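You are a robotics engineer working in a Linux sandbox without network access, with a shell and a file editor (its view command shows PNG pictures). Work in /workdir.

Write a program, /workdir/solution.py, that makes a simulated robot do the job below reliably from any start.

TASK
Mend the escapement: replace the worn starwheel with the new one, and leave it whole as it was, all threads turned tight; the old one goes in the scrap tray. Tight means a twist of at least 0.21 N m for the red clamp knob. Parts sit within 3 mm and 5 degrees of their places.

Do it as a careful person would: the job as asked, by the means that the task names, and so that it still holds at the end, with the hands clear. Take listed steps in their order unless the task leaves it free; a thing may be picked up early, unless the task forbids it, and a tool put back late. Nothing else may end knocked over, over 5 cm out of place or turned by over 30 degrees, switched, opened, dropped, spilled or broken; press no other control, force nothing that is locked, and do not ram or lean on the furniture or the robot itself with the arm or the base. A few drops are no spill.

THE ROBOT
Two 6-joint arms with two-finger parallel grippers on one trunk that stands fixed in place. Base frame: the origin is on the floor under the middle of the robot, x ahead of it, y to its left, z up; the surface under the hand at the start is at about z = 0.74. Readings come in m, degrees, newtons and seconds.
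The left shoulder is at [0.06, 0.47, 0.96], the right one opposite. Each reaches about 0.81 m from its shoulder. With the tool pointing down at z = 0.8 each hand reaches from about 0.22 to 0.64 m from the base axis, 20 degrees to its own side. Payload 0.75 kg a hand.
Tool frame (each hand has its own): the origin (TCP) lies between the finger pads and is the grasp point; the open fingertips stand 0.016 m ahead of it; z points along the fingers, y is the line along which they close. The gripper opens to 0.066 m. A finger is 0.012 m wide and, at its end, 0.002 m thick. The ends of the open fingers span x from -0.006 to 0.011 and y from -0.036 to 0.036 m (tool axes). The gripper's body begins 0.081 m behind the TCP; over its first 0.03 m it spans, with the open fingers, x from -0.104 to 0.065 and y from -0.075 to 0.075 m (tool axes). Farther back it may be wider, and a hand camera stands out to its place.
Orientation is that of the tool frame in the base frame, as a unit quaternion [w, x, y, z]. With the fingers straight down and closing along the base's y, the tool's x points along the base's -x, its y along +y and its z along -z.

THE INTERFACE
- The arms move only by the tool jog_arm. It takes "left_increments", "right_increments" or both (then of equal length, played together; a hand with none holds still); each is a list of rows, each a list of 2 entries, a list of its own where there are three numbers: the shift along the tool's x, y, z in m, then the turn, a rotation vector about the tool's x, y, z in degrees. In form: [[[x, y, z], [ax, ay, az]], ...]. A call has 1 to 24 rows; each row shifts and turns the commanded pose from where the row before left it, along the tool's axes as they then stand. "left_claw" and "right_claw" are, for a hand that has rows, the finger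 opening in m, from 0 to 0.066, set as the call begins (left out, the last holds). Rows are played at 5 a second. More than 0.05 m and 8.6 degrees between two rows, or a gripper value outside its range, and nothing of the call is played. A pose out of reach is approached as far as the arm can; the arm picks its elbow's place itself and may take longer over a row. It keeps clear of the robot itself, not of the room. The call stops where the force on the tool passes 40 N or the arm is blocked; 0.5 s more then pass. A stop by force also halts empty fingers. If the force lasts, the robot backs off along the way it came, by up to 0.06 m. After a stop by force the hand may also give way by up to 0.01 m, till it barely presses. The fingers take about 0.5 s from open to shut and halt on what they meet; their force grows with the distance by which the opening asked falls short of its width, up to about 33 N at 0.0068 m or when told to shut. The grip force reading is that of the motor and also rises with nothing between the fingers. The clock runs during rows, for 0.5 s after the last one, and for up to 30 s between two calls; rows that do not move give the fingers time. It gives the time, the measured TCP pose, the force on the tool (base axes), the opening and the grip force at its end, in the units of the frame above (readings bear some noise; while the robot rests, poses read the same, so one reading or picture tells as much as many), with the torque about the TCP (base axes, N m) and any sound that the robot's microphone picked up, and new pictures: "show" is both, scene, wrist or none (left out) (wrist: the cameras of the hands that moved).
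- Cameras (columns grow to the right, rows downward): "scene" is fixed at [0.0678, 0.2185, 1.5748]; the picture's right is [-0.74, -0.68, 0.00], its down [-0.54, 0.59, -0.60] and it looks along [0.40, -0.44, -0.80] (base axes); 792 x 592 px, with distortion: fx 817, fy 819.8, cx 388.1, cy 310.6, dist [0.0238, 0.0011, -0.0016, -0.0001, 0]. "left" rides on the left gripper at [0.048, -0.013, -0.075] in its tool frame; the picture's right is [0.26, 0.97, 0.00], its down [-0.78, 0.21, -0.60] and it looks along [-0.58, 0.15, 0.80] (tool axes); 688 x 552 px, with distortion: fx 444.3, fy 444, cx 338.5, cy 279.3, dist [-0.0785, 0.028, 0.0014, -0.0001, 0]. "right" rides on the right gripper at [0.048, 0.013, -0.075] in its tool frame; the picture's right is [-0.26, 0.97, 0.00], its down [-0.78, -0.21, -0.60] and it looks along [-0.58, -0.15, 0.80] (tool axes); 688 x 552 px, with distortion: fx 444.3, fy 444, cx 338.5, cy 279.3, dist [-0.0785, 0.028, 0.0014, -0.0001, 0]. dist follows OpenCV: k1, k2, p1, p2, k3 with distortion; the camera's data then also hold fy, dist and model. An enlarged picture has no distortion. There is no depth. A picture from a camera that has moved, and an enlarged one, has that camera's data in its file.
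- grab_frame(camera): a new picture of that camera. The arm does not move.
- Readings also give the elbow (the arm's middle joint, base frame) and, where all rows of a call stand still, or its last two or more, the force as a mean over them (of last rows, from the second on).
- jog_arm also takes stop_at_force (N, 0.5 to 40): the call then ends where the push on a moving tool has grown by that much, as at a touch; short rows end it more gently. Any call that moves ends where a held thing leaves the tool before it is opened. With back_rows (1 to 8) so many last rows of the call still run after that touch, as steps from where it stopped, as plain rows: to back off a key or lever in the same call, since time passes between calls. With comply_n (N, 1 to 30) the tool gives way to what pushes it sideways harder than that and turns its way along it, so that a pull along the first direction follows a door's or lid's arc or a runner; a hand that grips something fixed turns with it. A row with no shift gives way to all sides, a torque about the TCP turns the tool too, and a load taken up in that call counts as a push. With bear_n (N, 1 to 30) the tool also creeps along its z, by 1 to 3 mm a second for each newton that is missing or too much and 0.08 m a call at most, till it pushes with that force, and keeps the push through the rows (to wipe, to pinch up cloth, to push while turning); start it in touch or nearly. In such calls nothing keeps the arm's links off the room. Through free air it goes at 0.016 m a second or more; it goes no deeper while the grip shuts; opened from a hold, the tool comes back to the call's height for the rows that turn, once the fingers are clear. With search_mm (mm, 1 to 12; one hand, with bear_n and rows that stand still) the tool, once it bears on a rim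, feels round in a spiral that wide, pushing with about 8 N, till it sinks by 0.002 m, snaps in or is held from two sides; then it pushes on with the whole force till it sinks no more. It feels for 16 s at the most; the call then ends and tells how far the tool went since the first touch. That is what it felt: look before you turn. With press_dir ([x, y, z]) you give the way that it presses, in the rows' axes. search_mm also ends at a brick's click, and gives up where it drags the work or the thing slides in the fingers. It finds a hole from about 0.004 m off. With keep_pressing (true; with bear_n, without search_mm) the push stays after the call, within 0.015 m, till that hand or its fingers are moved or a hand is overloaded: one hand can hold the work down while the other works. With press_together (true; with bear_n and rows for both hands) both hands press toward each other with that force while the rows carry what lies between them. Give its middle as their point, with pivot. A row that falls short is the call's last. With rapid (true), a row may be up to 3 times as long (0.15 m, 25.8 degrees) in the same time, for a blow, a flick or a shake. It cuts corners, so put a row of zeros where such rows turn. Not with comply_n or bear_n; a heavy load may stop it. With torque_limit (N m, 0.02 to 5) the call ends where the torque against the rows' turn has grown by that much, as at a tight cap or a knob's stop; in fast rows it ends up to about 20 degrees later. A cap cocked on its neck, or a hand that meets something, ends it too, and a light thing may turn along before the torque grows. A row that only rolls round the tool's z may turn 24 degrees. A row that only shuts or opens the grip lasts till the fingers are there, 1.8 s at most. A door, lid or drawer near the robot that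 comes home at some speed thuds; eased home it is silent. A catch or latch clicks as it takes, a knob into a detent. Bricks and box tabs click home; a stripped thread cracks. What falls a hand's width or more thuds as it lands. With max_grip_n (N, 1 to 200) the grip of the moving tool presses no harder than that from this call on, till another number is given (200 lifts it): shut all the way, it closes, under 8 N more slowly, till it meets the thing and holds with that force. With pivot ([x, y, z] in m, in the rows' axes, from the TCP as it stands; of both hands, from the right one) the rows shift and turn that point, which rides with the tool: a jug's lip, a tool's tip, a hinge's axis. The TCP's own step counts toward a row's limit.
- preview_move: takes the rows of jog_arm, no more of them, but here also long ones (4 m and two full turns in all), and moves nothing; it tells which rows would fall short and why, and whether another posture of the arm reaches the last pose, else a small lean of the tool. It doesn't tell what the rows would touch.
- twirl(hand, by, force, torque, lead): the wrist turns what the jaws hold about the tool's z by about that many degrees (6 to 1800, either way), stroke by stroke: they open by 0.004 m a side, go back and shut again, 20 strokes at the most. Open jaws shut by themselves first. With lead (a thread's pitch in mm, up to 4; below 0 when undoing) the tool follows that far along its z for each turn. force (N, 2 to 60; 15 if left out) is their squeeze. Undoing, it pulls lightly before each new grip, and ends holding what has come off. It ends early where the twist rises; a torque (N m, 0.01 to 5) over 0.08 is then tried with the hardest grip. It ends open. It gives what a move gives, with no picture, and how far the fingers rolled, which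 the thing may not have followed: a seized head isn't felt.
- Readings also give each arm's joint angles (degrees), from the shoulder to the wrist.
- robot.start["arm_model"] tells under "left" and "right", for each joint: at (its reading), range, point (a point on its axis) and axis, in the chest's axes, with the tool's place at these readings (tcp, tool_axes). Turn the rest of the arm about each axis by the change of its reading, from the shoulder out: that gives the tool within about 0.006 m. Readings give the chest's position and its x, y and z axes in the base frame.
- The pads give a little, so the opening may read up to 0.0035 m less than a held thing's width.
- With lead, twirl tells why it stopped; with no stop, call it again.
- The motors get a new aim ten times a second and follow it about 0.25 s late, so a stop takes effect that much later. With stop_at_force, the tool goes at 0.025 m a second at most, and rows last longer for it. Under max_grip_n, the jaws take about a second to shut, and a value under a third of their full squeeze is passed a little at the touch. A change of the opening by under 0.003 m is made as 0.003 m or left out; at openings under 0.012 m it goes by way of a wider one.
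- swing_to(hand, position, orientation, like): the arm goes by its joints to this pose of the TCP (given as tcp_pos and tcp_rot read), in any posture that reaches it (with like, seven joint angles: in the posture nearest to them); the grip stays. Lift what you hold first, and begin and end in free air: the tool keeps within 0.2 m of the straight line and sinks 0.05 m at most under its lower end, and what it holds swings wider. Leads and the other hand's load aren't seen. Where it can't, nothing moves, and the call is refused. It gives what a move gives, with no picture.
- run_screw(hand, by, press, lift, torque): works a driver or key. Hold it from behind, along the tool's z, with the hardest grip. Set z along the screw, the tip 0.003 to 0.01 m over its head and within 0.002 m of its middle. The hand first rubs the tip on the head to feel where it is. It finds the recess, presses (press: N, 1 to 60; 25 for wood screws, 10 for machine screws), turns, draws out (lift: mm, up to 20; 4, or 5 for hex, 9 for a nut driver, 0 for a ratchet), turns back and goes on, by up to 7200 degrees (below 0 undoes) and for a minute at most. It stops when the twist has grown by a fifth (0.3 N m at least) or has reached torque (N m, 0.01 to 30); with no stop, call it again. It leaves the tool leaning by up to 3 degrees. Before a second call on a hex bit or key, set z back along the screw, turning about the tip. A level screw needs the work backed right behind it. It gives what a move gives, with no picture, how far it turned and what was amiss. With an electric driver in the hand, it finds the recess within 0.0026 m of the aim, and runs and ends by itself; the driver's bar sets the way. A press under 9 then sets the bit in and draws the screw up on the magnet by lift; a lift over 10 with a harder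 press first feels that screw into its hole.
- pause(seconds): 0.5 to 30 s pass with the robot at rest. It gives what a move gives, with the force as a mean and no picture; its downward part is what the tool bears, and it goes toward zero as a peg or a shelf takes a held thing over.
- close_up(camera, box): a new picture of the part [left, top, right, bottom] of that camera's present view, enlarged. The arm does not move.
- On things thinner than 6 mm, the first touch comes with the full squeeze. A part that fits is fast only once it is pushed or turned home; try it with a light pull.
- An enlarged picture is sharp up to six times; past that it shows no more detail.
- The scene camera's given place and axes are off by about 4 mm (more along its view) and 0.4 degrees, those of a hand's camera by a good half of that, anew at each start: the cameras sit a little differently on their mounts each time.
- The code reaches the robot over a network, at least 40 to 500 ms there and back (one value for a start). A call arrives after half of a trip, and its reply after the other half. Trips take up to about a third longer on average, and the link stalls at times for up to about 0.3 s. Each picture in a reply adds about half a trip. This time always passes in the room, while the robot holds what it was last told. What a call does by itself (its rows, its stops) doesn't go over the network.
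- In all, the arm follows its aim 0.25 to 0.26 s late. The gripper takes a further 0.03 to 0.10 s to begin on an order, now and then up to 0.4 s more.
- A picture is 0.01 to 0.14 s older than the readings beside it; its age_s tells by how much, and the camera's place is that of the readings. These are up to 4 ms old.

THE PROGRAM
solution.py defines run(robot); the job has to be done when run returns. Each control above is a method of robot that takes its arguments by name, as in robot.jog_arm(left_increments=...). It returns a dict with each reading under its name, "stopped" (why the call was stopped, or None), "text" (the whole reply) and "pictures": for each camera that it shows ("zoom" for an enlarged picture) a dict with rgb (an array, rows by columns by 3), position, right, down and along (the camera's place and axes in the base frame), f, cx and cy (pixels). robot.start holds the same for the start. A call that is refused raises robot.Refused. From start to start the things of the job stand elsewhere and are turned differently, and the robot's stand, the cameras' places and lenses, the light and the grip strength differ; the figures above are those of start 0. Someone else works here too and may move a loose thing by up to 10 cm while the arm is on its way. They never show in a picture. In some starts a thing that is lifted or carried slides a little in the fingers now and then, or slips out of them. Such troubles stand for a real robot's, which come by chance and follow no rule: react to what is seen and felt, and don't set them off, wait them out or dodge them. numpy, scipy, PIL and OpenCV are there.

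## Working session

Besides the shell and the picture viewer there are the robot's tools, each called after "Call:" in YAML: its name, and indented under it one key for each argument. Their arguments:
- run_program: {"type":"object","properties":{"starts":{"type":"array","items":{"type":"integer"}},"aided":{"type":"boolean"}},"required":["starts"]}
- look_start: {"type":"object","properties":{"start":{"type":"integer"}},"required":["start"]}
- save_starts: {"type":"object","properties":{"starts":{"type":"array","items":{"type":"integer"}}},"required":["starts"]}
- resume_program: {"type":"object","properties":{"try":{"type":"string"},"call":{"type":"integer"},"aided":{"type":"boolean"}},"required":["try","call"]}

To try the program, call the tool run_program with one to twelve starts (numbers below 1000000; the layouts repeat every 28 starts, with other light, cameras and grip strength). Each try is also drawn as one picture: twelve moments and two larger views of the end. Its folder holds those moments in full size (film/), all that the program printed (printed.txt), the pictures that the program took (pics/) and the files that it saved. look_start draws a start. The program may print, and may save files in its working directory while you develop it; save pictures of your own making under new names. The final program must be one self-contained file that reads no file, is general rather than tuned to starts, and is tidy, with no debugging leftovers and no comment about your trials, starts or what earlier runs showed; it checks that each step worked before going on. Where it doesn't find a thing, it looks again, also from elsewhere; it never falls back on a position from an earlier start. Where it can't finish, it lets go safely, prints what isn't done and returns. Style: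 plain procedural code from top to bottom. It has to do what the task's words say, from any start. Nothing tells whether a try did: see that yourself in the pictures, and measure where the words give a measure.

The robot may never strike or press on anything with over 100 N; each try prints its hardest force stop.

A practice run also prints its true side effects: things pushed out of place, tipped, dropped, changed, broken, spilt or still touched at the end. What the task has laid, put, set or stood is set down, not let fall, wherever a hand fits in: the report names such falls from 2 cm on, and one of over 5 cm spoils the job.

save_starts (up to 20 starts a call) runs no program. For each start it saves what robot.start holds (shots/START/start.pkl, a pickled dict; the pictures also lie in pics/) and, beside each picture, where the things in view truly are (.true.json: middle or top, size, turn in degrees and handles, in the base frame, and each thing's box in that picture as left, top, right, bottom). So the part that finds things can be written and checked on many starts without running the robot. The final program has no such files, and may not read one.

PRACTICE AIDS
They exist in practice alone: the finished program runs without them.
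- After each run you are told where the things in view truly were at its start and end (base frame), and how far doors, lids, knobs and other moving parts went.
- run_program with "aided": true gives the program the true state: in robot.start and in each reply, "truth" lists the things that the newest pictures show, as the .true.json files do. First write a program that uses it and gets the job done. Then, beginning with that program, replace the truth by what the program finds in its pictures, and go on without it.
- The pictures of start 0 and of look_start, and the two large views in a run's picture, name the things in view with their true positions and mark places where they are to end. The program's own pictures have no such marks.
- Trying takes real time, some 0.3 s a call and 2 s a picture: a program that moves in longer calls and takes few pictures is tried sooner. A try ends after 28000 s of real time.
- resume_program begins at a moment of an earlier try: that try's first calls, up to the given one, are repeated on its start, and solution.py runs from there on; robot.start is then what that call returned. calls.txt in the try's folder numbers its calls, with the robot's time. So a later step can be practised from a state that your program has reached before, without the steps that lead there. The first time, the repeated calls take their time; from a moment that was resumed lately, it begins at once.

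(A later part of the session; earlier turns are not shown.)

View /tmp/a.png

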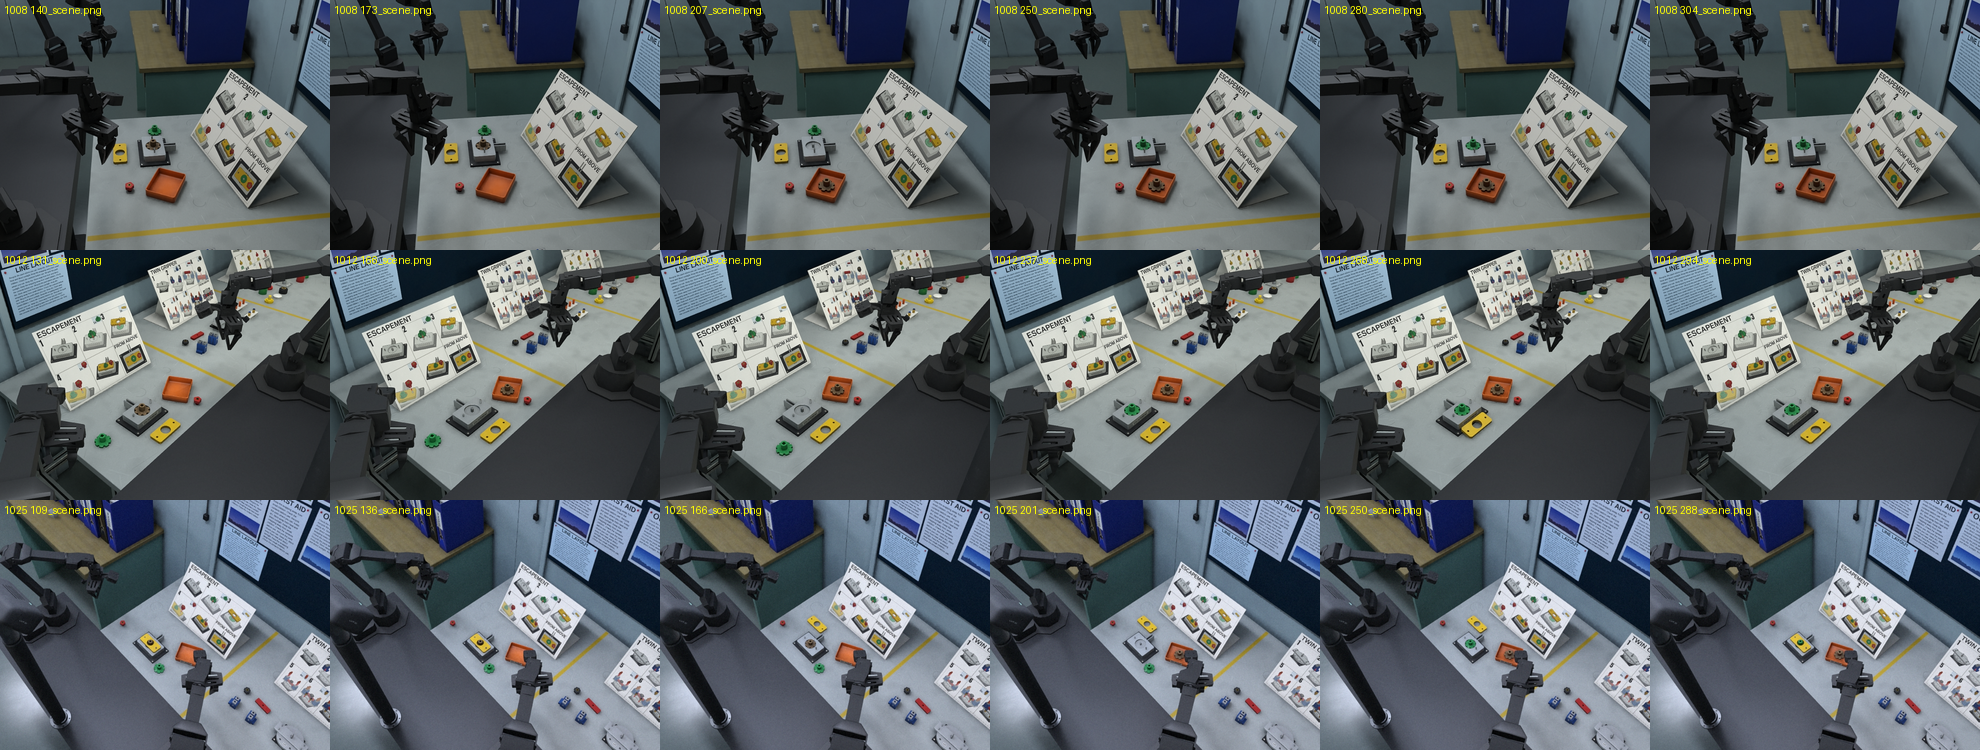

